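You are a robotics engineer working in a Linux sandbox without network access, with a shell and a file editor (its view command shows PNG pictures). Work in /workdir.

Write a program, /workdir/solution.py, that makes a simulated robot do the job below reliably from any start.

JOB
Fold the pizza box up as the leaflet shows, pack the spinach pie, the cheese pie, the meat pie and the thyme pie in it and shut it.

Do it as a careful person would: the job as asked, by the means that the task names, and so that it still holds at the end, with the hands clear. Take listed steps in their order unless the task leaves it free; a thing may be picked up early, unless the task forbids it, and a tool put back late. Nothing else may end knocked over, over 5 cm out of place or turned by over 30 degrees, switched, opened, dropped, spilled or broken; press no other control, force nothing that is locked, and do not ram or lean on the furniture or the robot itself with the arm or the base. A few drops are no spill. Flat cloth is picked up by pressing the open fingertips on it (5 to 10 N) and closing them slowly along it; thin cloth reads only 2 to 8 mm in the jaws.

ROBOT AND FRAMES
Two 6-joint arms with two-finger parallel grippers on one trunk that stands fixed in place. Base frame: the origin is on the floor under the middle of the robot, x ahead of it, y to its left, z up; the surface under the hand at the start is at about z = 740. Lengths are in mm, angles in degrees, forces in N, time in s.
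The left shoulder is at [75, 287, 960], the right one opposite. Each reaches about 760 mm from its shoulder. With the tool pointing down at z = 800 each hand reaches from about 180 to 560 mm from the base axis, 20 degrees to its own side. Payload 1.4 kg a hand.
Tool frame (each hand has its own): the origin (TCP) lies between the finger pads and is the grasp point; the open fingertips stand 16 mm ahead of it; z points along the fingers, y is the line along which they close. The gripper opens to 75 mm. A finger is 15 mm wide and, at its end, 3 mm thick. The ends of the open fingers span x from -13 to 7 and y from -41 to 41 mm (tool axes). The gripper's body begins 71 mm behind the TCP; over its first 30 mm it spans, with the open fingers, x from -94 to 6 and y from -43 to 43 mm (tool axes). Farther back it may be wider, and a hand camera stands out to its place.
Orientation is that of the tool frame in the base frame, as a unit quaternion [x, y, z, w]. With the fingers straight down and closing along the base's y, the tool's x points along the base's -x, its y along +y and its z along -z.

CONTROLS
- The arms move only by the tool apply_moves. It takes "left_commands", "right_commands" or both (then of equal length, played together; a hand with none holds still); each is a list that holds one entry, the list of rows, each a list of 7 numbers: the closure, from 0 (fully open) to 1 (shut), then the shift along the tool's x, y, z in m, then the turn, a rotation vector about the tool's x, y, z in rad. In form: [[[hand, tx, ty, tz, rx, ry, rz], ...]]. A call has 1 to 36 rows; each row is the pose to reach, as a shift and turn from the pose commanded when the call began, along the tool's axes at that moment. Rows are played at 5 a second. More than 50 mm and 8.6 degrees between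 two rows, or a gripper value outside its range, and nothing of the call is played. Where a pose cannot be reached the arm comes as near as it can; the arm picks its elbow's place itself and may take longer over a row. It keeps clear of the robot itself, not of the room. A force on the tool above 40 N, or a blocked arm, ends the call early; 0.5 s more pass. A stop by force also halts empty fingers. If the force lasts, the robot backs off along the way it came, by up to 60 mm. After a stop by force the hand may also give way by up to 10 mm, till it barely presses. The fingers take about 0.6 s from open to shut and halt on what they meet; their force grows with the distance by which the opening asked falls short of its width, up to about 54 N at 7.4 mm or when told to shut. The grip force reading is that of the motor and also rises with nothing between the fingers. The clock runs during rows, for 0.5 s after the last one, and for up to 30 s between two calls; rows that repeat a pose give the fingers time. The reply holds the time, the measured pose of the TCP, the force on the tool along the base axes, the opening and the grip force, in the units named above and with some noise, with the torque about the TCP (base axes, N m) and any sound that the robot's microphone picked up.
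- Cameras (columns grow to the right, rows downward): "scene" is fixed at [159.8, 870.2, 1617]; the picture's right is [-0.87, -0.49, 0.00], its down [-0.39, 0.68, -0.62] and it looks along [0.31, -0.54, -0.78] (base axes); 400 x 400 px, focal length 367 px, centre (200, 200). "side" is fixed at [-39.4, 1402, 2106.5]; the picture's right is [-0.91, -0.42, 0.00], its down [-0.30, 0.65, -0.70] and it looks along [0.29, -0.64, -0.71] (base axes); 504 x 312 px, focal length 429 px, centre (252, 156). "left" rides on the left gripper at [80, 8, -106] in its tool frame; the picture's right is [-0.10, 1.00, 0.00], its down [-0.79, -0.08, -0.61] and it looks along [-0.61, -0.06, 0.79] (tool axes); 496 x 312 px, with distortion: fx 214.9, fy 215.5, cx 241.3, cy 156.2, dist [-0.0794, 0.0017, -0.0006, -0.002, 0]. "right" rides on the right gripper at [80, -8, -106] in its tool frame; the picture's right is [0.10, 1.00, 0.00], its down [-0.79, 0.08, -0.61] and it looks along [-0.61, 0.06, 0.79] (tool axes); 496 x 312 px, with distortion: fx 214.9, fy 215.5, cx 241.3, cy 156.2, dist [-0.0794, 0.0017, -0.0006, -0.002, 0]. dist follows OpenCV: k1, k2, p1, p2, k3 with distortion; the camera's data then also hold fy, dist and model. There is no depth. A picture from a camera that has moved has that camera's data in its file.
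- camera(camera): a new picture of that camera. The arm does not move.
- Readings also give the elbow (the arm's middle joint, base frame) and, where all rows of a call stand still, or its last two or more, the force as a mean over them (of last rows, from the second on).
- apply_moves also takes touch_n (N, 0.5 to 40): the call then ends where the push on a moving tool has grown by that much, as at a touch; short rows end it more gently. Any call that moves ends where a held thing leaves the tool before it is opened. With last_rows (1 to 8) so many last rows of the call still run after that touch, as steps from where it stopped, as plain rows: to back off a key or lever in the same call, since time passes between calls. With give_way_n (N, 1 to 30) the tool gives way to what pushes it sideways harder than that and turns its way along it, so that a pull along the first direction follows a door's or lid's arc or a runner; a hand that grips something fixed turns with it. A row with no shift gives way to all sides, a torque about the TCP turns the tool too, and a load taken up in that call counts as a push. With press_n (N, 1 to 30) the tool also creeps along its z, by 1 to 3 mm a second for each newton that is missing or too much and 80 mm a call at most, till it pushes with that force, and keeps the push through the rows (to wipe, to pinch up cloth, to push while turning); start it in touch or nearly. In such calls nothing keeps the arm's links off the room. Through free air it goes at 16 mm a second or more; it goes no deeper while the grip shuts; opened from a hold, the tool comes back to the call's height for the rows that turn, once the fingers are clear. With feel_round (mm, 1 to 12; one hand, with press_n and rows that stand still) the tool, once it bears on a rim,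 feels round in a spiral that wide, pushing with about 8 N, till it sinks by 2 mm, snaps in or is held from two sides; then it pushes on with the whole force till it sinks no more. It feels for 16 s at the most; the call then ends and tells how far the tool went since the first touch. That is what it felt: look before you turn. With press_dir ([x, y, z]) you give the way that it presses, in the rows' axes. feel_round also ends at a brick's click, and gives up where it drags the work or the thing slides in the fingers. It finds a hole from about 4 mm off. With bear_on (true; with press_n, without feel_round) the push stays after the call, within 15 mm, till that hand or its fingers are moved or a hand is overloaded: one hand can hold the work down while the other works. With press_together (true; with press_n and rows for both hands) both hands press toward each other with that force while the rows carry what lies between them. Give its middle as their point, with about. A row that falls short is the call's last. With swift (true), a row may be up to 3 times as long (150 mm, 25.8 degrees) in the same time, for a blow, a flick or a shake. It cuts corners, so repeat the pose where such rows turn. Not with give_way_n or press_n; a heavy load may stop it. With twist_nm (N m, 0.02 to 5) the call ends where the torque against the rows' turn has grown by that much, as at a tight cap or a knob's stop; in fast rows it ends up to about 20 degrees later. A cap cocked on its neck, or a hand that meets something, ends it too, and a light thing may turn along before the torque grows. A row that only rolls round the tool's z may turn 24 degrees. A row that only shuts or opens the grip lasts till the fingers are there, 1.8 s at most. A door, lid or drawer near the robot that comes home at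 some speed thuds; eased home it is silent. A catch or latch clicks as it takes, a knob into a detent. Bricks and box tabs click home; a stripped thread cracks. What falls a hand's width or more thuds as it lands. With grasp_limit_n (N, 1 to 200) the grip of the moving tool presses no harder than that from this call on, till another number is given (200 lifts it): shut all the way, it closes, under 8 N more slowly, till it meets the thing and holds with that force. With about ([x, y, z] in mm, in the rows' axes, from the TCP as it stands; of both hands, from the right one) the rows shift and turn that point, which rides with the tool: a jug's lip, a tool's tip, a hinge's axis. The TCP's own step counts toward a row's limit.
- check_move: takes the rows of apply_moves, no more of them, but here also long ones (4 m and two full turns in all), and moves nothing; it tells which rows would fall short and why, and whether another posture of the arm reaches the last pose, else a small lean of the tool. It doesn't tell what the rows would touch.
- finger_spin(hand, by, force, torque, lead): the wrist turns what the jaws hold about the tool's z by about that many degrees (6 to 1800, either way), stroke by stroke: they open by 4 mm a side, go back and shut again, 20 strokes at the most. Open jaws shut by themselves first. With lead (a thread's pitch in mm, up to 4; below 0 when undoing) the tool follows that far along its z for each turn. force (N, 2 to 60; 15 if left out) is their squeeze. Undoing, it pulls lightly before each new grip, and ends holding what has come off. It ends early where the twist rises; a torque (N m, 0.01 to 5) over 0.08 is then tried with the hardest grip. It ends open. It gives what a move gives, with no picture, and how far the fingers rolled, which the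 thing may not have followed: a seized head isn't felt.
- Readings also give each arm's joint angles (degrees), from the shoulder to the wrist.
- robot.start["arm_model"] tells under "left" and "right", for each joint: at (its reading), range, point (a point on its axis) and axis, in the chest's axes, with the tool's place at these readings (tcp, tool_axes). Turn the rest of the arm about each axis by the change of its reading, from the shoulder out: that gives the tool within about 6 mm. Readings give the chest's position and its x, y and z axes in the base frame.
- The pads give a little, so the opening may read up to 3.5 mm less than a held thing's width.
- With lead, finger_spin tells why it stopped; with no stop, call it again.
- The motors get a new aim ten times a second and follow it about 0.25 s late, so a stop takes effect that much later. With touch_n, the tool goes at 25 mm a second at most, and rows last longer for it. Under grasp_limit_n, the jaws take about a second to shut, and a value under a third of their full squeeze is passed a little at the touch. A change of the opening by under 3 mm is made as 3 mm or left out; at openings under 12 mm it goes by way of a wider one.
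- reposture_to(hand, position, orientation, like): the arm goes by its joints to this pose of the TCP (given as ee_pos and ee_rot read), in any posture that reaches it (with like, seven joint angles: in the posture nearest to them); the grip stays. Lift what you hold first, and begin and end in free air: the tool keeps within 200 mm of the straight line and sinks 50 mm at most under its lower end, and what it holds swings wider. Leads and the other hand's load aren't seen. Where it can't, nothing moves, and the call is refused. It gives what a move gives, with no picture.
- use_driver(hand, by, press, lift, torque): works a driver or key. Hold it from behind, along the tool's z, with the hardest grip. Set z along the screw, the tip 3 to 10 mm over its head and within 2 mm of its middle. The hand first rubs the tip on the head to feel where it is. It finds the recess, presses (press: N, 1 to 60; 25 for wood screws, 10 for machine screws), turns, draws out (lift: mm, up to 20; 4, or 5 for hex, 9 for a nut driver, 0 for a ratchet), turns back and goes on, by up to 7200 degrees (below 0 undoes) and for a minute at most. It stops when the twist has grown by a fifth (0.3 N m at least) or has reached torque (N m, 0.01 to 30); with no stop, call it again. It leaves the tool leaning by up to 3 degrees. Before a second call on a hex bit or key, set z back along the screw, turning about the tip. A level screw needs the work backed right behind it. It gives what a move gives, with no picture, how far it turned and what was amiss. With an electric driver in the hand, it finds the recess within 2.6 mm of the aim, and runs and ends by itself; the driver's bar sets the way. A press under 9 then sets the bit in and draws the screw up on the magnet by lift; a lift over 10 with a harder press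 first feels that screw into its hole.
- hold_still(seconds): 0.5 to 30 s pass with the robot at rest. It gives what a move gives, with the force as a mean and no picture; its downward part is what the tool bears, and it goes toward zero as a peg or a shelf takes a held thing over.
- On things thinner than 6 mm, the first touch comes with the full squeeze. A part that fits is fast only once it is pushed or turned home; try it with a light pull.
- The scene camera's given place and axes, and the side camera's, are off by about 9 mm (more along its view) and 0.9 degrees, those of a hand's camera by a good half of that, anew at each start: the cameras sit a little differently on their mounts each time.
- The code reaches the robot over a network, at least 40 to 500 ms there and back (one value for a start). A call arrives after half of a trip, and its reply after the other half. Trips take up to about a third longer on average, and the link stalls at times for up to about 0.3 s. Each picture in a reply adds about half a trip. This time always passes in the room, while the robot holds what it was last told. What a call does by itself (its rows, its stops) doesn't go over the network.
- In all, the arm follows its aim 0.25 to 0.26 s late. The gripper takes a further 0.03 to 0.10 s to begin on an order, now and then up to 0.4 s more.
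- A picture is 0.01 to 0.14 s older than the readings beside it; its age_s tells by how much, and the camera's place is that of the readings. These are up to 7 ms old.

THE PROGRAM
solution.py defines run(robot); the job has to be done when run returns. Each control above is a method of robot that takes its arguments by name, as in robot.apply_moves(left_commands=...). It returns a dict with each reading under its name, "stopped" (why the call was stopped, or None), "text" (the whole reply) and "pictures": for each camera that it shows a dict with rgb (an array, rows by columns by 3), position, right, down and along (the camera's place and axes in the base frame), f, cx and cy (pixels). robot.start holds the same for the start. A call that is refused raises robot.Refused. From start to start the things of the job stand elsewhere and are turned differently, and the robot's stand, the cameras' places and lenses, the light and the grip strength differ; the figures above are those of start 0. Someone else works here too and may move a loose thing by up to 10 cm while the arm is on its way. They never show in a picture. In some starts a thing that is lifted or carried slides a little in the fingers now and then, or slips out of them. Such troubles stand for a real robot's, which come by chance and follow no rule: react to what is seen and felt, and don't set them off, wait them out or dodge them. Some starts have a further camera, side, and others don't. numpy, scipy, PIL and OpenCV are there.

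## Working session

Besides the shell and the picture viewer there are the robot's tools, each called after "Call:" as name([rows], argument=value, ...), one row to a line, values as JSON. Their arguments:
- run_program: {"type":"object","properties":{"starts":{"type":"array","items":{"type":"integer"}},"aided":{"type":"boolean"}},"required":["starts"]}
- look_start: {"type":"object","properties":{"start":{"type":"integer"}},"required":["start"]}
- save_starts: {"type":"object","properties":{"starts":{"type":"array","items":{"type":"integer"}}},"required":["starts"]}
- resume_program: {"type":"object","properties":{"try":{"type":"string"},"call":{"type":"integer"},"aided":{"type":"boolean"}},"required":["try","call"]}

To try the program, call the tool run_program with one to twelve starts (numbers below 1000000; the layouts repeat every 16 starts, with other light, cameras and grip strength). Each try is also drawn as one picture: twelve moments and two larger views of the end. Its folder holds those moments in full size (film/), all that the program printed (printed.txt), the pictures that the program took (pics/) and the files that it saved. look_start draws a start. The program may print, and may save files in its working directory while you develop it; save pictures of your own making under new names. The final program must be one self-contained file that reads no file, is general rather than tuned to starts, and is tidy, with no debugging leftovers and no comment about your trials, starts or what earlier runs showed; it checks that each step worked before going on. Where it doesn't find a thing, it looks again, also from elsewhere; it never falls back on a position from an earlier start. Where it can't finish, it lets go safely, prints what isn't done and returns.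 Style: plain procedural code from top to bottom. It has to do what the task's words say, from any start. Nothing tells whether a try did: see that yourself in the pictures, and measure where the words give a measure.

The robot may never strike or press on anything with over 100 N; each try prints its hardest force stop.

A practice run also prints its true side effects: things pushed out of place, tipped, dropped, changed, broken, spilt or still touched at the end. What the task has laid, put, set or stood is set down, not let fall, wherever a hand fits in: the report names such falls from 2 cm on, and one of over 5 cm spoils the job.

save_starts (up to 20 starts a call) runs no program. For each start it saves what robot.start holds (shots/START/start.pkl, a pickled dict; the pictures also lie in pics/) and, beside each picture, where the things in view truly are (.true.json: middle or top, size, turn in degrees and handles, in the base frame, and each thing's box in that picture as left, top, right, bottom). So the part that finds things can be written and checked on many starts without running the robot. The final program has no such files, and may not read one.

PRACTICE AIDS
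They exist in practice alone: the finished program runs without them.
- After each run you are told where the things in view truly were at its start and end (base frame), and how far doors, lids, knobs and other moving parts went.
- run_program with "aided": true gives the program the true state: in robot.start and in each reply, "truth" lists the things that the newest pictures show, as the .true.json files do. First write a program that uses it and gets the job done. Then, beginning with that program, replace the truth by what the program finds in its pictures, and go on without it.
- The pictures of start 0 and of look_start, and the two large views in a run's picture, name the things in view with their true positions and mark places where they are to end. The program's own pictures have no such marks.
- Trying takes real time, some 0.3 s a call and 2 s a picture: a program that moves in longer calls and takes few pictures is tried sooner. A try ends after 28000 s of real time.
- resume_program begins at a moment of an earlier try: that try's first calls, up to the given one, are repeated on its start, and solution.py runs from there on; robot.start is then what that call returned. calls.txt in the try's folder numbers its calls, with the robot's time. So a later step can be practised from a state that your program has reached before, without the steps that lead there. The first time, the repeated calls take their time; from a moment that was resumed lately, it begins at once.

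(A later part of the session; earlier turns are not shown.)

```bash
cd /workdir && sed -n 330,640p src/50_steps.py
```

```text
            raise Failed("no wall to slide the box by is in reach")
        name, v, side = style
        u = PANELS[name][1][0]
        top = u + np.sign(u) * 30 * np.cos(np.radians(job.x[CREASE[name]]))
        travel(job, "left", *wall_grip(job.x[:3], top, v, side, 55), 56)
        observe(job, "left")
        start = job.x[:3].copy()
        follow(job, "left", [(*wall_grip(start, top, v, side, 0), 56)], grasp_limit_n=40)
        follow(job, "left", [(*wall_grip(start, u, v, side, 0), 0)], rest=6)
        if 0.8 < opening_of(job, "left") < 6:
            follow(job, "left", [(*wall_grip(start + share * (goal - start), u, v, side, 4), 0)
                                 for share in np.linspace(0, 1, 9)], speed=8, spin=2)
            settle(job, "left", *wall_grip(goal, u, v, side, 2), 0, within=3)
            for index in range(3):
                loosen(job, index, 0.1, goal[index])
        p, R = aimed_pose(job, "left")
        follow(job, "left", [(p, R, 56)], rest=3)
        follow(job, "left", [(p + 55 * UP, R, 56)], speed=14)
        unsettle(job, 6, 2)
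        loosen(job, CREASE[name], 2)
        survey(job, 30)
        TELL(job, 'shift %s goal %s' % (style, goal))


def hold_box(job, hand, spots, way, leans, newtons):
    """Presses the box down with both fingertips of a hand, which point this many degrees from its u axis."""
    ahead = heading(job) @ turn(UP, way)[:, 0]

    def poses_of(style):
        R = tool_axes(rising(ahead, style[1] - 90), style[2] * cross(UP, ahead))
        return [(at(job, *style[0], 3 + rise) - R @ TIP, R, 36) for rise in (70, 0)]

    style = choose(job, hand, [(spot, lean, side) for spot in spots for lean in leans for side in (1, -1)], poses_of, 15)
    if style is None:
        raise Failed("the %s hand finds no place to hold the box" % hand)
    above, (p, R, _) = poses_of(style)
    travel(job, hand, *above)
    follow(job, hand, [(p + 5 * UP, R, 36)], speed=12, rest=0)
    follow(job, hand, [(p - 5 * UP, R, 36)], speed=3, rest=0)
    for _ in range(3):
        follow(job, hand, [(*pressing(job, hand, p, R, newtons, p + R @ TIP), 36)], rest=2)
        if force_on(job, hand)[2] > 0.7 * newtons:
            return above, (p + 6 * UP, R, 36)
        p = p - 5 * UP
    raise Failed("the %s hand does not find the box under it" % hand)


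def facing_from(job, hand, u, v):
    """The direction from an arm's foot to a point of the box, in degrees from its u axis."""
    away = (at(job, u, v, 0) - job.arm[hand].points[0]) @ heading(job)
    return np.degrees(np.arctan2(away[1], away[0]))


def let_go(job, hand, hold):
    follow(job, hand, hold[::-1], speed=12)
    unsettle(job, 2, 0.5)


# ---------------------------------------------------------------- the ears

def ear_grip(job, name, side, angle, rise):
    """The pose with the jaws round an ear that is bent by this angle, and the wrist over its crease."""
    u, v = np.sign(PANELS[name][1])
    lean = 30 * np.cos(np.radians(job.x[CREASE[PANELS[name][0]]])) * max(0, 1 - angle / 60)
    way = heading(job) @ (-u * np.sin(np.radians(angle)), v * np.cos(np.radians(angle)), 0)
    R = tool_axes(rising(way, -90 if side > 0 else -66), side * cross(way, UP))
    return at(job, u * (96.5 + lean), v * 98.3, 33 + rise) + 46 * way - R @ TIP, R


def fold_ear(job, name, bend=146):
    """Takes an ear between the jaws and turns it about its crease, far enough for it to stay square."""
    start = job.x[CREASE[name]]

    def poses_of(style):
        return [(*ear_grip(job, name, style[0], angle, rise), 40)
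                for angle, rise in ((start + style[1], 50), (start + style[1], 0), (50, 0), (100, 0), (bend, 0))]

    style = choose(job, "left", [(side, lead) for lead in (0, 15, 28) for side in (1, -1)], poses_of, 12)
    if style is None:
        raise Failed("the %s is out of reach" % name)
    side, first, wide = style[0], start + style[1], 40 + style[1]
    travel(job, "left", *ear_grip(job, name, side, first, 50), wide)
    unsettle(job, 1.5, 0.3)
    observe(job, "left")
    follow(job, "left", [(*ear_grip(job, name, side, first, 0), wide)], grasp_limit_n=22)
    follow(job, "left", [(*ear_grip(job, name, side, first, 0), 0)], rest=6)
    held = 0.8 < opening_of(job, "left") < 6
    if held:
        follow(job, "left", [(*ear_grip(job, name, side, angle, 0), 0) for angle in np.linspace(first, bend, 24)], spin=7.5, rest=22)
        TELL(job, name + ' %s op %.1f' % (style, opening_of(job, "left")), 'left')
        first = 0.65 * (bend - 10)
        follow(job, "left", [(*ear_grip(job, name, side, angle, 0), 0) for angle in np.linspace(bend, first, 10)], spin=7.5)
        loosen(job, CREASE[name], 6, first)
    follow(job, "left", [(*ear_grip(job, name, side, first, 0), 26)], rest=3)
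    follow(job, "left", [(*ear_grip(job, name, side, first, 50), 26)], speed=14)
    wall = CREASE[PANELS[name][0]]
    loosen(job, wall, 1.5, min(job.x[wall], 91) if held else job.x[wall])
    unsettle(job, 3, 1)
    return held


# ---------------------------------------------------------------- the front wall

def toward(degrees):
    """The direction of a panel, inward and upward, that has been turned this far up from lying flat."""
    return np.array([-np.cos(np.radians(degrees)), np.sin(np.radians(degrees))])


def stage(tip, force, tilt, opening):
    """The pushing fingertip's place and force (inward, up) from the front crease, the hand's tilt and its opening."""
    return SimpleNamespace(tip=np.array(tip, float), force=np.array(force, float), tilt=tilt, opening=opening)


def lifting_stage(front, inner):
    bent = min(front / 16, 1)
    wall = front + inner + 22 * bent
    face = max(wall, 65)
    edge = 53.2 * toward(front) + 6.7 * toward(front + 8 * bent) + 52 * toward(wall)
    depth = min(np.interp(front, (35, 85), (19, 38)), edge[1] - 3)
    force = bent * np.interp(front, (35, 85), (2.3, 3.2)) * toward((front + wall) / 2 + 90) \
        - np.interp(front, (0, 10, 30, 65), (1, 3, 3, 1.5)) * unit(edge)
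    return stage(edge - depth * toward(face) - 4.5 * toward(face + 90), force, -40, np.interp(front, (45, 85), (14, 26)) * (front > 45))


def rolling_stage(top, inner):
    wall = 90 + top + inner
    tip = 53.2 * UP[1:] + 6.7 * toward(90 + top) + 14 * toward(wall) - np.interp(wall, (130, 180), (3, 1.5)) * toward(wall + 90)
    return stage(tip, np.interp(top, (8, 20, 40), (5, 11, 10)) * toward(min(wall, 180) + 85), np.clip(wall - 180, -40, 0), 28)


def rolling_pose(job, style, stage, back=0.0):
    """The hand's pose at a stage of the roll, its push and the point where that acts."""
    along, side, swing = style
    crease, out = hinge(job, "front", along)
    point = crease + (back - stage.tip[0]) * out + stage.tip[1] * UP
    p, R = jaws(out, side, stage.tilt, point, stage.opening)
    lean = turn(out, swing)
    return point + lean @ (p - point), lean @ R, stage.force[1] * UP - stage.force[0] * out, point


def roll_front(job):
    """Lifts the front wall by the edge of its inner wall, rolls that over the ears and squeezes the two together."""
    hand, start = "right", job.x[CREASE["top"]] + job.x[CREASE["inner"]]
    lift = [lifting_stage(front, start) for front in np.arange(0, 90, 4.0)]
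    roll = [rolling_stage(top, start + 17) for top in np.arange(8, 92, 7.0)]
    down = [stage((17, z), (-1, -5), 0, 24) for z in (40, 30, 22, 14)]
    shut = stage((8.2, 14), (0, -3), 0, 9.7)

    def poses_of(style):
        return [(*rolling_pose(job, style, stage)[:2], stage.opening) for stage in (lift + roll)[::6] + [shut]]

    styles = [(along, side, swing) for swing in (0, 15, 28) for along in (0, 22) for side in (1, -1)]
    style = choose(job, hand, styles, poses_of, 15)
    if style is None:
        raise Failed("the front wall is out of reach")
    p, R = rolling_pose(job, style, lift[0], 18)[:2]
    travel(job, hand, p + 70 * UP, R, 0)
    observe(job, hand)
    p, R = rolling_pose(job, style, lift[0], 18)[:2]
    follow(job, hand, [(p + 6 * UP, R, 0)], grasp_limit_n=200)
    settle(job, hand, p + 6 * UP, R, 0, within=1.5)
    aim, axes = aimed_pose(job, hand)
    follow(job, hand, [(aim - 11 * UP, axes, 0)], speed=3)
    felt_height(job, hand, TIP, 2.8)
    trim = np.zeros(3)
    for k, part in enumerate([lift[:1], lift[1:12], lift[12:19], lift[19:]] + [roll[k:k + 2] for k in range(0, len(roll), 2)] + [down[:2], down[2:]]):
        way = []
        for step in part:
            p, R, force, point = rolling_pose(job, style, step)
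            aim, axes = bearing(job, hand, p, R, force, point)
            way.append((aim + trim, axes, step.opening))
        follow(job, hand, way, speed=9)
        k > 3 and TELL(job, 'plan %s trim %s' % (to_box(job, point), trim), hand)
        if k > 1:
            now, axes = pose(job, hand)
            trim += 0.6 * (point - now - axes @ (TIP - (0, style[1] * opening_of(job, hand) / 2, 0)))
            trim = np.clip(trim, -14, 14)
    keep(job, 'down')
    p, R, force, point = rolling_pose(job, style, shut)
    follow(job, hand, [(*bearing(job, hand, p, R, force, point), 0)], speed=7, rest=8)
    TELL(job, 'front shut', hand)
    follow(job, hand, [(*bearing(job, hand, p - 5 * UP, R, -20 * UP, point), 0)], speed=7, rest=6)
    TELL(job, 'pushed', hand)
    follow(job, hand, [(p, R, 0), (p, R, 34)], rest=2)
    TELL(job, 'front open', hand)
    follow(job, hand, [(p + 70 * UP, R, 34)])
    for name in ("front", "top", "inner", "near front ear", "far front ear"):
        loosen(job, CREASE[name], 0.5, 90)


def clamp_front(job):
    """Holds the box by its front wall with the right hand. Gives the way out."""
    hand = "right"

    def poses_of(style):
        return [(*rolling_pose(job, style, stage((21.3, height), (0, 0), 0, 36))[:2], 36) for height in (85, 22)]

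    style = choose(job, hand, [(along, side, swing) for swing in (0, 15, 28) for along in (0, 22) for side in (1, -1)], poses_of, 15)
    if style is None:
        raise Failed("the front wall is out of reach")
    travel(job, hand, *poses_of(style)[0])
    observe(job, hand)
    above, (p, R, _) = poses_of(style)
    follow(job, hand, [(p, R, 36)], grasp_limit_n=200)
    follow(job, hand, [(p, R, 0)], rest=4)
    follow(job, hand, [(*bearing(job, hand, p, R, -5 * UP, p), 0)])
    if not 5 < opening_of(job, hand) < 13:
        raise Failed("the right hand does not find the front wall")
    return above, (p, R, 36), (p, R, 36), (p, R, 0)


# ---------------------------------------------------------------- the lid

def lid_point(job, back, lid, local):
    """Where a point of the lid, given as on the flat blank, is at these angles of the back wall and the lid."""
    box = job.x[BOX].copy()
    box[CREASE["back"]], box[CREASE["lid"]] = back, lid
    return placed(panel_frames(box), [NAMES.index("lid")], np.array([local], float))[0]


def raise_back(job):
    """Takes the lid by a wing and swings it up till the back wall stands."""
    hand = "left"

    def grip(style, angle, rise=0.0):
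        name, v, side = style
        u = PANELS[name][1][0]
        R = heading(job) @ turn((1, 0, 0), np.interp(angle, (0, 90), (-30, 42))) @ tool_axes(-UP, (side, 0, 0))
        return lid_point(job, angle, 0, (u, v, 17)) - R @ (TIP + (0, 0, rise)), R

    def poses_of(style):
        return [(*grip(style, angle, rise), 44) for angle, rise in ((0, 50), (0, 0), (45, 0), (90, 0), (50, 50))]

    style = choose(job, hand, [(name, v, side) for name in ("near wing", "far wing") for v in (255, 280, 230) for side in (1, -1)], poses_of, 15)
    if style is None:
        raise Failed("the lid's wings are out of reach")
    travel(job, hand, *grip(style, 0, 50), 44)
    observe(job, hand)
    follow(job, hand, [(*grip(style, 0), 44)], grasp_limit_n=22)
    follow(job, hand, [(*grip(style, 0), 0)], rest=6)
    TELL(job, 'wing held %s' % (style,), hand)
    follow(job, hand, [(*grip(style, angle), 0) for angle in np.linspace(0, 45, 10)], speed=18, spin=6)
    TELL(job, 'back 45', hand)
    follow(job, hand, [(*grip(style, angle), 0) for angle in np.linspace(45, 91, 10)], speed=18, spin=6, rest=24)
    TELL(job, 'back 90', hand)
    follow(job, hand, [(*grip(style, angle), 0) for angle in np.linspace(91, 52, 9)], speed=18, spin=6)
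    follow(job, hand, [(*grip(style, 52), 30)], rest=3)
    follow(job, hand, [(*grip(style, 52, 55), 30)], speed=14)
    loosen(job, CREASE["back"], 4, 50)
    loosen(job, CREASE["lid"], 3)


def shut_lid(job, hold):
    """Pushes the lid over from behind with the fingertips and presses it home."""
    hand = "left"
    start = job.x[CREASE["back"]], job.x[CREASE["lid"]]

    def push(style, back, lid, off=0.0):
        R = heading(job) @ turn((1, 0, 0), -style[1] * np.interp(back + lid, (120, 170), (1, 0))) @ tool_axes(-UP, (0, style[0], 0))
        clear = np.interp(back + lid, (45, 85, 150), (24, 6, 2))
        return lid_point(job, back, lid, (0, 318, -clear - off)) - R @ TIP, R

    first = [(back, np.interp(back, (start[0], 90), (start[1], 18))) for back in np.linspace(start[0], 90, 8)] + [(90, 25), (90, 32)]
    second = [(np.interp(lid, (55, 75), (90, 86)), lid) for lid in np.arange(38, 84, 4)]
    last = [(86, 87), (87, 90), (88, 91), (90, 91), (91, 91)]

    def poses_of(style):
        return [(*push(style, *angles), 0) for angles in (first + second + last)[::4]]

    style = choose(job, hand, [(side, lean) for lean in (20, 10) for side in (1, -1)],
                   lambda style: [(*push(style, *angles, 25), 0) for angles in first[:1]])
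    if style is None:
        raise Failed("the lid is out of reach")
    p, R = push(style, *start, 25)
    travel(job, hand, p + 60 * UP, R, 0)
    follow(job, hand, [(p, R, 0)], grasp_limit_n=200)
    follow(job, hand, [(*push(style, *angles), 0) for angles in first], speed=16)
    TELL(job, 'lid first %s' % (style,), hand)
    follow(job, "right", hold[::-1], speed=12)
    view_from(job, "right", at(job, 0, -350, 0), 330)
    for k in range(0, len(second), 3):
        follow(job, hand, [(*push(style, *angles), 0) for angles in second[k:k + 3]], speed=10)
        TELL(job, 'lid %s' % (second[k:k + 3][-1],), hand)
    for angles in last:
        follow(job, hand, [(*push(style, *angles), 0)], speed=5)
        TELL(job, 'lid %s' % (angles,), hand)
    p, R = push(style, 90, 90)
    follow(job, hand, [(*bearing(job, hand, p, R, -12 * UP, p + R @ TIP), 0)], speed=5, rest=25)
    TELL(job, 'pressed', hand)
    follow(job, hand, [(p + 8 * UP, R, 0)], speed=5, rest=5)
    TELL(job, 'eased', hand)
    follow(job, hand, [(p + 80 * UP, R, 0)], speed=10, rest=5)
    TELL(job, 'left', hand)
```

```bash
cd /workdir && cat src/30_see.py src/80_dev.py e18.py e17.py mk.sh d.sh dry.py
```

```text
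# ---------------------------------------------------------------- seeing
# One estimate with its covariance holds the box, both arms' errors and the fixed cameras' errors.

BOX = slice(0, 17)
PART = {"left": slice(17, 45), "right": slice(45, 73), "scene": slice(73, 79), "side": slice(79, 85)}
FIXED_SPREAD = np.array([8, 8, 8, 0.7, 0.7, 0.7])
PICTURE_SPREAD = np.array([0.6, 0.6, 0.6, 0.15, 0.15, 0.2])
TIP_CORNER = np.array([[6.5, -40.0, 15.0], [6.5, 40.0, 15.0]])


def project(view, points):
    d = (points - view.eye) @ view.R
    x, y = d[..., 0] / np.maximum(d[..., 2], 1), d[..., 1] / np.maximum(d[..., 2], 1)
    k1, k2, p1, p2, k3 = view.dist
    r2 = np.minimum(x * x + y * y, 4)
    radial = 1 + r2 * (k1 + r2 * (k2 + r2 * k3))
    u = x * radial + 2 * p1 * x * y + p2 * (r2 + 2 * x * x)
    v = y * radial + 2 * p2 * x * y + p1 * (r2 + 2 * y * y)
    return np.stack([u, v], -1) * view.focal + view.centre, d[..., 2]


def sample(image, pixels):
    pixels = pixels.astype(np.float32)
    return cv2.remap(image, pixels[..., 0], pixels[..., 1], cv2.INTER_LINEAR,
                     borderMode=cv2.BORDER_CONSTANT, borderValue=(np.nan,) * 3)


def make_view(job, camera, picture):
    rgb = cv2.GaussianBlur(picture["rgb"].astype(np.float32), (0, 0), 0.6)
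    view = SimpleNamespace(
        camera=camera, rgb=rgb, light=rgb.max(2), tan=(rgb[..., 0] - rgb[..., 2]) / (rgb[..., 0] + rgb[..., 2] + 10),
        told_eye=np.array(picture["position"]), dist=picture.get("dist", np.zeros(5)),
        told_R=Rotation.from_matrix(np.array([picture[k] for k in ("right", "down", "along")]).T).as_matrix(),
        focal=np.array([picture["f"], picture.get("fy", picture["f"])]),
        centre=np.array([picture["cx"], picture["cy"]]), q={hand: job.q[hand].copy() for hand in HANDS},
        opening={hand: job.reading[hand + "_opening"] for hand in HANDS})
    aim_view(job, view, job.x)
    return view


def aim_view(job, view, x, jitter=np.zeros(6)):
    """Sets where the camera truly was, given the estimate x."""
    errors = x[PART[view.camera]]
    if view.camera in HANDS:
        arm, q = job.arm[view.camera], view.q[view.camera]
        told_p, told_R = forward(arm, q)[:2]
        view.tool_p, view.tool_R = true_forward(arm, errors, q)[:2]
        view.eye = view.tool_p + view.tool_R @ ((view.told_eye - told_p) @ told_R + errors[MOUNT][:3])
        view.R = view.tool_R @ from_vector(errors[MOUNT][3:]) @ told_R.T @ view.told_R
    else:
        view.eye, view.R = view.told_eye + errors[:3], from_vector(errors[3:]) @ view.told_R
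    view.eye, view.R = view.eye + jitter[:3], from_vector(jitter[3:]) @ view.R


def camera_effects(job, view, x):
    """Shift and turn of the camera for a unit of each number of the estimate."""
    effects = np.zeros((6, len(x)))
    if view.camera in HANDS:
        own = error_effects(job.arm[view.camera], x[PART[view.camera]], view.q[view.camera], view.eye)
        own[:, MOUNT] = np.kron(np.eye(2), view.tool_R)
        effects[:, PART[view.camera]] = own
    else:
        effects[:, PART[view.camera]] = np.eye(6)
    return effects


def pixel_slopes(view, points, normals):
    """Pixels that each point moves along its normal for a mm along each axis."""
    here = project(view, points)[0]
    return np.stack([((project(view, points + 0.1 * step)[0] - here) * normals).sum(1) * 10 for step in np.eye(3)], 1)


def camera_rows(view, points, slopes):
    return -np.hstack([slopes, np.radians(cross(points - view.eye, slopes))])


def box_rows(frames, panel, points, slopes):
    pivots = placed(frames, np.arange(1, len(NAMES)), np.array([(*PANELS[n][1], 0) for n in NAMES[1:]], float))
    axes = np.einsum("nij,nj->ni", frames[0][1:], np.array([(*PANELS[n][2], 0) for n in NAMES[1:]], float))
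    folds = (cross(axes, points[:, None] - pivots) * slopes[:, None]).sum(2) * CARRIES[panel]
    heading = (cross(UP, points - frames[1][0]) * slopes).sum(1)
    return np.c_[slopes[:, :2], np.radians(heading), np.radians(folds)]


def arm_capsules(job, hand, q):
    p, R, points, _ = true_forward(job.arm[hand], job.x[PART[hand]], q)
    tool = np.array([[-44, 0, -200], [-44, 0, -90], [-40, 0, -60], [0, 0, 0], [-20, 0, -100], [85, 0, -105]]) @ R.T + p
    return [(points[0], points[1], 60), (points[1], points[2], 55), (points[2], points[3], 55),
            (points[3], points[4], 55), (tool[0], tool[1], 50), (tool[2], tool[3], 45), (tool[4], tool[5], 20)]


def behind_arms(job, view, points):
    hidden = np.zeros(len(points), bool)
    rays, far = unit(points - view.eye), np.linalg.norm(points - view.eye, axis=1)
    for hand in HANDS:
        for a, b, radius in arm_capsules(job, hand, view.q[hand])[:3 if hand == view.camera else 7]:
            centres = np.linspace(a, b, 8) - view.eye
            along = np.clip(rays @ centres.T, 0, far[:, None])
            hidden |= ((centres ** 2).sum(1) - 2 * along * (rays @ centres.T) + along ** 2 < radius ** 2).any(1)
    return hidden


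def seen_edges(job, view, frames):
    """Points of the box's outline against its background, with their pixels and outward normals."""
    k = EDGE_PANEL
    points = placed(frames, k, EDGE_POINT)
    way = np.einsum("nij,nj->ni", frames[0][k], EDGE_WAY)
    face = frames[0][k][:, :, 2]
    out = unit(cross(points - view.eye, way))
    out *= np.sign((out * cross(way, face)).sum(1))[:, None]
    points = points + HALF_CARD * face * np.sign((out * face).sum(1))[:, None]
    pixels, depth = project(view, points)
    height, width = view.tan.shape
    ok = (depth > 40) & (pixels > 3).all(1) & (pixels < (width - 4, height - 4)).all(1)
    for gap in (1.0, 6.0):
        ok[ok] = np.isinf(first_card(frames, view.eye, points[ok] + gap * out[ok])[0])
    ok[ok] = ~behind_arms(job, view, points[ok])
    k, points, way, out, pixels = k[ok], points[ok], way[ok], out[ok], pixels[ok]
    normals = unit((project(view, points + way)[0] - pixels)[:, ::-1] * (1, -1))
    normals *= np.sign(((project(view, points + out)[0] - pixels) * normals).sum(1))[:, None]
    return k, points, pixels, normals


def find_edges(view, pixels, normals, reach):
    """How far along each normal the card's colour ends, and whether it is seen to."""
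    steps = np.arange(-np.max(reach) - 3, np.max(reach) + 3.01, 0.5)
    line = pixels[:, None] + steps[None, :, None] * normals[:, None]
    tan, light = sample(view.tan, line), sample(view.light, line)
    fall = np.nan_to_num(tan[:, :-12] + tan[:, 2:-10] - tan[:, 12:] - tan[:, 10:-2]) / 2
    fall[~(np.minimum(light[:, :-12], light[:, 12:]) > 65) | (np.abs(steps[6:-6]) > reach[:, None])] = 0
    best, rows = np.argmax(np.minimum(fall, 0.16 + 0.1 * fall) - 0.04 * np.abs(steps[6:-6]) / reach[:, None], 1), np.arange(len(fall))
    part = tan[rows[:, None], best[:, None] + np.arange(13)]
    share = np.clip((part - part[:, -1:]) / (part[:, :1] - part[:, -1:] + 1e-6), 0, 1)
    shift = steps[best] + (share.sum(1) - 0.5) * 0.5
    return np.nan_to_num(shift), (fall[rows, best] > 0.09) & np.isfinite(shift)


def fit_views(job, views, reaches=(24, 24, 16, 10, 6, 4, 3, 3)):
    """Fits the estimate to the box's edges in these views. Gives it, its covariance and the share of edges met."""
    size, extra = len(job.x), 6 * len(views)
    prior = np.r_[job.x, np.zeros(extra)]
    P = np.diag(np.r_[np.zeros(size), np.tile(PICTURE_SPREAD ** 2, len(views))])
    P[:size, :size] = job.P
    known = np.linalg.inv(P)
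    x, fitted = prior.copy(), P
    for reach in reaches:
        frames, blocks = panel_frames(x[BOX]), []
        for i, view in enumerate(views):
            own = slice(size + 6 * i, size + 6 * i + 6)
            aim_view(job, view, x[:size], x[own])
            panel, points, pixels, normals = seen_edges(job, view, frames)
            if not len(panel):
                continue
            slopes = pixel_slopes(view, points, normals)
            J = np.zeros((len(panel), len(x)))
            J[:, own] = camera_rows(view, points, slopes)
            J[:, :size] = J[:, own] @ camera_effects(job, view, x[:size])
            J[:, BOX] = box_rows(frames, panel, points, slopes)
            window = np.clip(3 * np.sqrt(((J @ P) * J).sum(1)), 3, reach)
            shift, found = find_edges(view, pixels, normals, window)
            noise = np.hypot(0.4, 0.5 * np.linalg.norm(slopes, axis=1))
            lit = sample(view.light, pixels[:, None])[:, 0] > 65
            blocks.append((J, shift, found, np.maximum(noise, window / 6), panel, lit))
        if not blocks:
            return job.x, job.P, np.zeros((len(NAMES), 2))
        J, shift, found, noise, panel, lit = (np.concatenate(part) for part in zip(*blocks))
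        step = np.zeros(len(x))
        for _ in range(6):
            weight = found / (noise ** 2 + (shift - J @ step) ** 2 / 2) / 6
            info = known + J.T @ (J * weight[:, None])
            step = np.linalg.solve(info, J.T @ (weight * shift) + known @ (prior - x))
        x, fitted = x + step, np.linalg.inv(info)
    met = found & (np.abs(shift - J @ step) < 2.5 * noise)
    counts = np.c_[np.bincount(panel, met, len(NAMES)), np.bincount(panel, lit | met, len(NAMES))]
    for i, view in enumerate(views):
        aim_view(job, view, x[:size], x[size + 6 * i:size + 6 * i + 6])
    return x[:size], fitted[:size, :size], counts


def measure(job, rows, misses, noise):
    """Takes linear measurements into the estimate."""
    rows = np.atleast_2d(rows)
    gain = job.P @ rows.T @ np.linalg.inv(rows @ job.P @ rows.T + np.diag(np.ones(len(rows)) * noise ** 2))
    job.x = job.x + gain @ np.atleast_1d(misses)
    job.P = job.P - gain @ rows @ job.P
    job.P = (job.P + job.P.T) / 2


def fingertip_pixels(view):
    """The ends of the two open fingers in a hand's picture, or None where they don't stand out."""
    tips = []
    for left, right in ((140, 215), (265, 345)):
        light = cv2.resize(view.light[95:200, left:right], None, fx=4, fy=4, interpolation=cv2.INTER_LINEAR)
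        level, dark = np.percentile(light[:240], 70), np.percentile(light[320:], 25)
        for _ in range(2):
            labels = cv2.connectedComponents((light < min((level + dark) / 2, dark + 60)).astype(np.uint8))[1]
            if not labels[340:].any():
                return None
            finger = labels == np.bincount(labels[340:][labels[340:] > 0]).argmax()
            top = np.nonzero(finger.any(1))[0][0]
            if not 16 <= top < 300 or not 12 < finger[top + 6].sum() < 32 or not 40 < finger[top + 60].sum() < 100:
                return None
            column = np.nonzero(finger[top + 6])[0].mean()
            level = np.median(light[top - 16:top - 8, max(int(column) - 12, 0):int(column) + 12])
        tips.append(((column + 0.5) / 4 - 0.5 + left, top / 4 - 0.5 + 95))
    return np.array(tips) if 100 < tips[1][0] - tips[0][0] < 142 else None


def learn_mount(job, view):
    """Learns from the fingertips in its picture how a hand's camera sits on the hand."""
    tips = fingertip_pixels(view) if view.opening[view.camera] > 74 else None
    if tips is None:
        return False
    aim_view(job, view, job.x)
    points = np.repeat(TIP_CORNER @ view.tool_R.T + view.tool_p, 2, 0)
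    normals = np.tile(np.eye(2), (2, 1))
    rows = np.zeros((4, len(job.x)))
    rows[:, PART[view.camera]][:, MOUNT] = \
        camera_rows(view, points, pixel_slopes(view, points, normals)) @ np.kron(np.eye(2), view.tool_R)
    measure(job, rows, (tips - project(view, points[::2])[0]).ravel(), 0.6)
    return True


def loosen(job, index, spread, value=None):
    """Lets a number of the box's state be less sure, or sets it anew."""
    if value is not None:
        job.x[index] = value
        job.P[index, :] = job.P[:, index] = 0
    job.P[index, index] += spread ** 2


def find_blank(job, view):
    """The flat blank's likeliest x, y and heading in a view, and how well it fits there (1 at best)."""
    cell, corner = 5.0, np.array([-100.0, -600.0])
    grid = np.stack(np.meshgrid(np.arange(220), np.arange(340), indexing="ij"), -1) * cell + corner
    points = np.concatenate([grid, np.full((*grid.shape[:2], 1), TABLE + 3)], -1)
    pixels, depth = project(view, points)
    tan, light = sample(view.tan, pixels), sample(view.light, pixels)
    known = (depth > 50) & (light > 60) & ~behind_arms(job, view, points.reshape(-1, 3)).reshape(depth.shape)
    if known.sum() < 500:
        return np.zeros(3), 0.0
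    pale = np.percentile(tan[known], 15)
    card = np.where(known, np.clip((tan - pale - 0.13) / 0.06, -1, 1), 0).astype(np.float32)
    best = (np.zeros(3), 0.0)
    for heading in np.arange(-60, 61, 2.0):
        shape = np.zeros((181, 181), np.uint8)
        for outline in OUTLINES:
            corners = (outline @ turn(UP, heading)[:2, :2].T / cell + 90)[:, ::-1]
            cv2.fillPoly(shape, [np.round(corners * 16).astype(np.int32)], 1, shift=4)
        rim = cv2.dilate(shape, np.ones((13, 13), np.uint8)) - shape
        pattern = (shape / shape.sum() - rim / rim.sum()).astype(np.float32) / 2
        score = cv2.filter2D(card, -1, pattern, borderType=cv2.BORDER_CONSTANT)
        at = np.unravel_index(score.argmax(), score.shape)
        if score[at] > best[1]:
            best = (np.r_[grid[at], heading], float(score[at]))
    return best


# ---- development aids
import pickle, os
np.set_printoptions(precision=1,suppress=True,linewidth=220)
TRUE_NAME={'pizza box '+a:b for a,b in {'left side':'near side','right side':'far side','left front ear':'near front ear','right front ear':'far front ear','left back ear':'near back ear','right back ear':'far back ear','front wall':'front','wall top':'top','inner wall':'inner','back wall':'back','lid':'lid','left lid wing':'near wing','right lid wing':'far wing','lid flap':'flap'}.items()}
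SHORT={n:(''.join(w[0] for w in n.split()) if ' ' in n else n) for n in NAMES}
LOG=[]
def true_text(reply,skip0=True):
    T=reply.get('truth') or []
    return ' '.join(f"{SHORT[TRUE_NAME[t['name']]]}={t['now']:.1f}" for t in T if t['name'] in TRUE_NAME and (abs(t['now'])>0.6 or not skip0))+' |'+' '.join(f" {t['centre']} {t['yaw']} tilt {t['tilt']}" for t in T if t['name']=='pizza box')
class Spy:
    def __init__(s,robot): s.r=robot; s.start=robot.start; s.Refused=robot.Refused; s.n=0; s.last=robot.start; s.job=None; s.truth={}
    def __getattr__(s,name):
        def call(**kw):
            o=getattr(s.r,name)(**kw); s.n+=1
            if name=='camera':
                for t in o.get('truth') or []: s.truth[t['name']]=t
                LOG.append(dict(n=s.n,cam=kw['camera'],pic=o['pictures'][kw['camera']],read={k:v for k,v in s.last.items() if k not in('pictures','text')},truth=o.get('truth'),x=None if s.job is None else s.job.x.copy(),P=None if s.job is None else s.job.P.astype(np.float32)))
                s.cam=o
            elif 'left_ee_pos' in o:
                s.last=o
                extra=[l for l in o['text'].split('\n') if l.split(':')[0] not in o or 'sound' in l or 'heard' in l]
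                if o['stopped'] or extra: print('   #%d'%s.n,o['stopped'],extra)
            return o
        return call
def spy_begin(robot,state=None):
    spy=Spy(robot)
    if state is None: job=begin(spy)
    else:
        job=SimpleNamespace(**pickle.load(open(state,'rb'))); job.robot=spy; spy.n=job.n; spy.last=job.reading
    spy.job=job
    return job
def keep(job,tag=''):
    d={k:v for k,v in vars(job).items() if k!='robot'}; d['n']=job.robot.n; d['reading']={k:v for k,v in job.reading.items() if k!='pictures'}
    pickle.dump(d,open(f'state_{job.robot.n}.pkl','wb')); print('== kept',job.robot.n,tag)
def dump(): pickle.dump(LOG,open('log.pkl','wb'))
def to_box(job,p): return (p-[job.x[0],job.x[1],TABLE])@turn(UP,job.x[2])
def tell(job,hand,tag='',cam=None):
    p,R=pose(job,hand); a,Ra=aimed_pose(job,hand); o=job.reading; B=turn(UP,job.x[2])
    g=o[hand+'_opening']/2
    s=f"#{job.robot.n} {tag} tips {to_box(job,p+R@[2,-g,16])} {to_box(job,p+R@[2,g,16])} lag {(p-a)@B} {to_vector(R@Ra.T)@B} F {np.array(o.get(hand+'_mean force',o[hand+'_wrist_force']))@B} op {2*g} {o[hand+'_grip_force']}"
    if cam:
        look(job,cam); s+=' T: '+true_text(job.robot.cam)
    print(s)
def est(job): return str(job.x[:3])+' '+' '.join(f"{SHORT[n]}={job.x[i]:.0f}" for n,i in CREASE.items() if abs(job.x[i])>0.6)


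MOVES=[]
_play=play
def play(job,hand,steps,**o):
    s=_play(job,hand,steps,**o)
    MOVES.append(dict(x=job.x.copy(),n=job.robot.n,hand=hand,aim=steps[-1][0].copy(),q=job.q[hand].copy(),stop=s,read={k:v for k,v in job.reading.items() if k not in('pictures','text','truth')}))
    return s
def dump(): pickle.dump(LOG,open('log.pkl','wb')); pickle.dump(MOVES,open('moves.pkl','wb'))
def truth_of(job,name):
    for cam in('scene','left','right'):
        look(job,cam)
        for t in job.robot.cam.get('truth') or []:
            if TRUE_NAME.get(t['name'])==name: return t['now']
    return np.nan
def DEBUG(job,site,tag):
    h=site.hand; o=opening_of(job,h); p,R=pose(job,h)
    ui=(p+R@(TIP-(0,site.side*o/2,0))-site.crease)@site.out
    print(f"  #{job.robot.n} {SHORT[site.name]} {tag} tilt {np.degrees(np.arcsin(R[2,1]*site.side)):.0f}/{site.tilt} ui {ui:.0f} op {o:.1f}/{job.reading[h+'_grip_force']:.0f} F {force_on(job,h)@site.out:.0f},{force_on(job,h)[2]:.0f} x{site.extra:.2f} true {truth_of(job,site.name):.0f}",end='')
def AFTER(job,name):
    t=truth_of(job,name); print(f' -> est {job.x[CREASE[name]]:.0f} true {t:.0f} at {job.x[:3]}')
    if abs(t-job.x[CREASE[name]])>12: print('CHEAT'); loosen(job,CREASE[name],2,t); unsettle(job,8,3); observe(job,'left','scene')
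def cheat(job,cams=('scene','left')):
    for cam in cams:
        look(job,cam)
        for t in job.robot.cam.get('truth') or []:
            if t['name'] in TRUE_NAME: loosen(job,CREASE[TRUE_NAME[t['name']]],1,t['now'])
def all_truth(job,cams=('scene','left')):
    T={}
    for cam in cams:
        look(job,cam)
        for t in job.robot.cam.get('truth') or []: T[t['name']]=t
    return true_text({'truth':list(T.values())})
def TELL(job,tag,hand=None):
    if hand: tell(job,hand,tag); print('     T:',' '.join(w for w in all_truth(job,('scene',hand)).split('|')[0].split() if not getattr(job,'only',None) or w.split('=')[0] in job.only))
    else: print(f'#{job.robot.n}',tag,'est',est(job),' T:',all_truth(job))
def dev_tray(job):
    look(job,'scene'); P=np.array([t['centre'] for n,t in {**{t['name']:t for t in job.robot.start.get('truth') or []},**job.robot.truth}.items() if n.endswith(' pie')])
    c=P.mean(0); z=(((P-c)[:,:2]@[1,1j])**4).sum(); job.tray=(np.r_[c[:2],TABLE],turn(UP,np.degrees(np.angle(-z))/4)); print('tray',len(P),c)
def run(robot):
    job=spy_begin(robot); h='left'
    try:
        v=make_view(job,'scene',robot.start['pictures']['scene'])
        job.x[:3]=find_blank(job,v)[0]; job.x,job.P,c=fit_views(job,[v])
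        calibrate(job,h,[(0,60,330,0,0),(0,200,300,50,0),(0,-60,300,-60,0),(-40,30,260,-90,10),(-40,30,260,90,10)])
        dev_tray(job); x0=job.x[0]; job.x0=x0
        job.far_limit=placed(panel_frames(job.x[BOX]),EDGE_PANEL,EDGE_POINT)[:,0].max()+55
        order=['near side','far side']
        if x0<400: order.reverse()
        raise_flap(job,order[0],50); keep(job)
        shift_box(job,(395,230,2),x0-85)
        for name in order[::-1]: raise_flap(job,name,92); keep(job); shift_box(job,(400,230,2),x0-85)
        survey(job,200,90)
        calibrate(job,'right',[(0,-120,330,0,0),(0,-150,280,-60,0),(0,-120,280,50,10),(0,-60,260,-50,20)])
        keep(job,'walls')
        hold=hold_box(job,'right',[(-62,-195)],facing_from(job,'right',-62,-195),(34,25),16)
        for name in('near back ear','far back ear','far front ear','near front ear'):
            if name=='near front ear':
                survey(job,100,0)
                let_go(job,'right',hold); hold=hold_box(job,'right',[(62,-195)],facing_from(job,'right',62,-195),(34,25),16)
            fold_ear(job,name); observe(job,'left','scene'); cheat(job)
        let_go(job,'right',hold); view_from(job,'right',at(job,0,-330,0),330)
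        survey(job,-120,0); TELL(job,'ears'); keep(job,'ears')
        raise_flap(job,'inner',11); keep(job,'inner')
        shift_box(job,(385,120,6),x0-85); job.only=('front','top','inner','ns','fs')
        hold=hold_box(job,'left',[(0,45)],-90,(20,10),22); keep(job,'held')
        roll_front(job)
        view_from(job,'right',at(job,0,-330,0),330)
        let_go(job,'left',hold); survey(job,0,-90); TELL(job,'end'); keep(job,'front')
        if truth_of(job,'front')<80 and 'DRY' not in globals(): return
        for name in('flap','far wing','near wing'): raise_flap(job,name,91); keep(job,name)
        job.only=('back','lid','fw','nw','flap')
        hold=clamp_front(job); keep(job,'clamped')
        raise_back(job); observe(job,'left','scene'); TELL(job,'back'); cheat(job); job.hold=hold; keep(job,'back')
        shut_lid(job,hold)
    except Failed as e: print("FAILED",e,[(f.name,f.lineno) for f in traceback.extract_tb(e.__traceback__)])
    finally: dump()
import traceback,sys
def run(robot):
    job=spy_begin(robot,'/workdir/runs/029_start10/state_594.pkl'); job.only=('front','top','inner','ns')
    try:
        shift_box(job,(385,120,6),300)
        hold=hold_box(job,'left',[(0,45)],-90,(20,10),22); TELL(job,'hold','left'); keep(job,'held')
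        roll_front(job)
        view_from(job,'right',at(job,0,-330,0),330)
        let_go(job,'left',hold); cheat(job); survey(job,0,-90); TELL(job,'end')
        keep(job,'front')
    except Failed as e: print("FAILED",e,[(f.name,f.lineno) for f in traceback.extract_tb(e.__traceback__)])
    finally: dump()
import traceback,sys
#!/bin/bash
# usage: mk.sh main-file  -> solution.py with the dev aids
cd /workdir; cat src/[0-7]*.py src/80_dev.py "$1" > solution.py; cat src/[0-7]*.py src/80_dev.py > core.py
#!/bin/bash
# dry-run all layouts
cd /workdir; export OMP_NUM_THREADS=1 OPENBLAS_NUM_THREADS=1
(python3 dry.py 0 1 2 3 4 5 6 7 "$@" > /tmp/a.txt 2>&1 &  python3 dry.py 8 9 10 11 12 13 14 15 "$@" > /tmp/b.txt 2>&1; wait); cat /tmp/a.txt /tmp/b.txt | grep -v '^tray'
"""kinematic dry run of solution.py: checks reach and row sizes. usage: dry.py starts..."""
import sys,types,numpy as np,io,contextlib,pickle,traceback,time
import lib0
for st in [int(a) for a in sys.argv[1:] if a[0]!='-'] or [9]:
    ROOM=[0]; G={'ROOM':ROOM}; exec(compile(open('solution.py').read().replace('    return min(room)','    ROOM[0]=room; return min(room)'),'solution.py','exec'),G)
    rows=[0]
    def play(job,hand,steps,**o):
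        p0,R0=G['forward'](job.arm[hand],job.aim[hand])[:2]
        for q,g in steps:
            p,R=G['forward'](job.arm[hand],q)[:2]
            assert np.linalg.norm(p-p0)<50 and np.linalg.norm(G['to_vector'](R@R0.T))<8.6,'row too long'
            p0,R0=p,R
        rows[0]+=len(steps)+3
        job.q[hand]=q.copy(); job.aim[hand]=q.copy(); job.grip[hand]=g; job.reading[hand+'_opening']=48 if g<=0 and 'pinch_flap' in [f.name for f in traceback.extract_stack()] else max(g,9.5 if 'clamp_front' in [f.name for f in traceback.extract_stack()] else 2.5); job.reading[hand+'_wrist_force']=job.reading[hand+'_mean force']=[0,0,19]; job.told[hand]=(p,R)
    G['play']=play; G['DRY']=True
    _fv=G['fit_views']; G['fit_views']=lambda j,v,**k:_fv(j,v,**k) if v and v[0] else (j.x,j.P,np.ones((15,2))*20)
    G['look']=lambda *a:[None]; G['learn_mount']=lambda *a:False
    for n in('cheat','DEBUG','TELL','AFTER','tell','keep','dump','felt_height'): G[n]=lambda *a,**k:None
    G['truth_of']=lambda *a:20
    if '-vv' in sys.argv: G['TELL']=lambda job,tag,hand=None:print('  ',tag,job.x[:3])
    if '-w' in sys.argv:
        _ch=G['choose']
        def why(job,hand,poses):
            q=G['MID_JOINTS']*1.0; fr=G['panel_frames'](job.x[:17]); out=[]
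            for p,R,o in poses:
                q2,miss=G['inverse'](job.arm[hand],job.x[G['PART'][hand]],p,R,q)
                if miss>1: return out+['unreachable %.0f q %s'%(miss,np.round(q2))]
                q=q2; lim=job.arm[hand].range; tl=np.minimum(q-lim[:,0],lim[:,1]-q)
                c=G['clearance'](job,hand,q,o,fr); r=ROOM[0]
                out.append('j%d:%.0f el%.0f c%d:%.0f'%(tl.argmin(),tl.min(),q[2],np.argmin(r),c))
            return out
        def choose(job,hand,styles,poses_of,enough=20):
            s=_ch(job,hand,styles,poses_of,enough)
            if s is None:
                print(' no style at',job.x[:3])
                for st in list(styles)[:12]: print('  ',st,why(job,hand,poses_of(st)))
            return s
        G['choose']=choose
    _sb=G['spy_begin']
    class R:
        start=lib0.load(st); Refused=Exception
        start['truth']=list(lib0.truth(st).values())
        hold_still=staticmethod(lambda **k:R.start); check_move=staticmethod(lambda **k:{'text':''})
    out=io.StringIO(); t=time.time()
    try:
        with contextlib.redirect_stdout(out): G['run'](R)
        print(st,'dry ok, seconds',rows[0]/5,'cpu %.0f'%(time.time()-t))
    except Exception as e:
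        tb=traceback.extract_tb(e.__traceback__); print(st,'FAILED',repr(e),[(f.name,f.lineno) for f in tb[1:]])
    if '-v' in sys.argv or '-vv' in sys.argv: print(out.getvalue(),end='')
```

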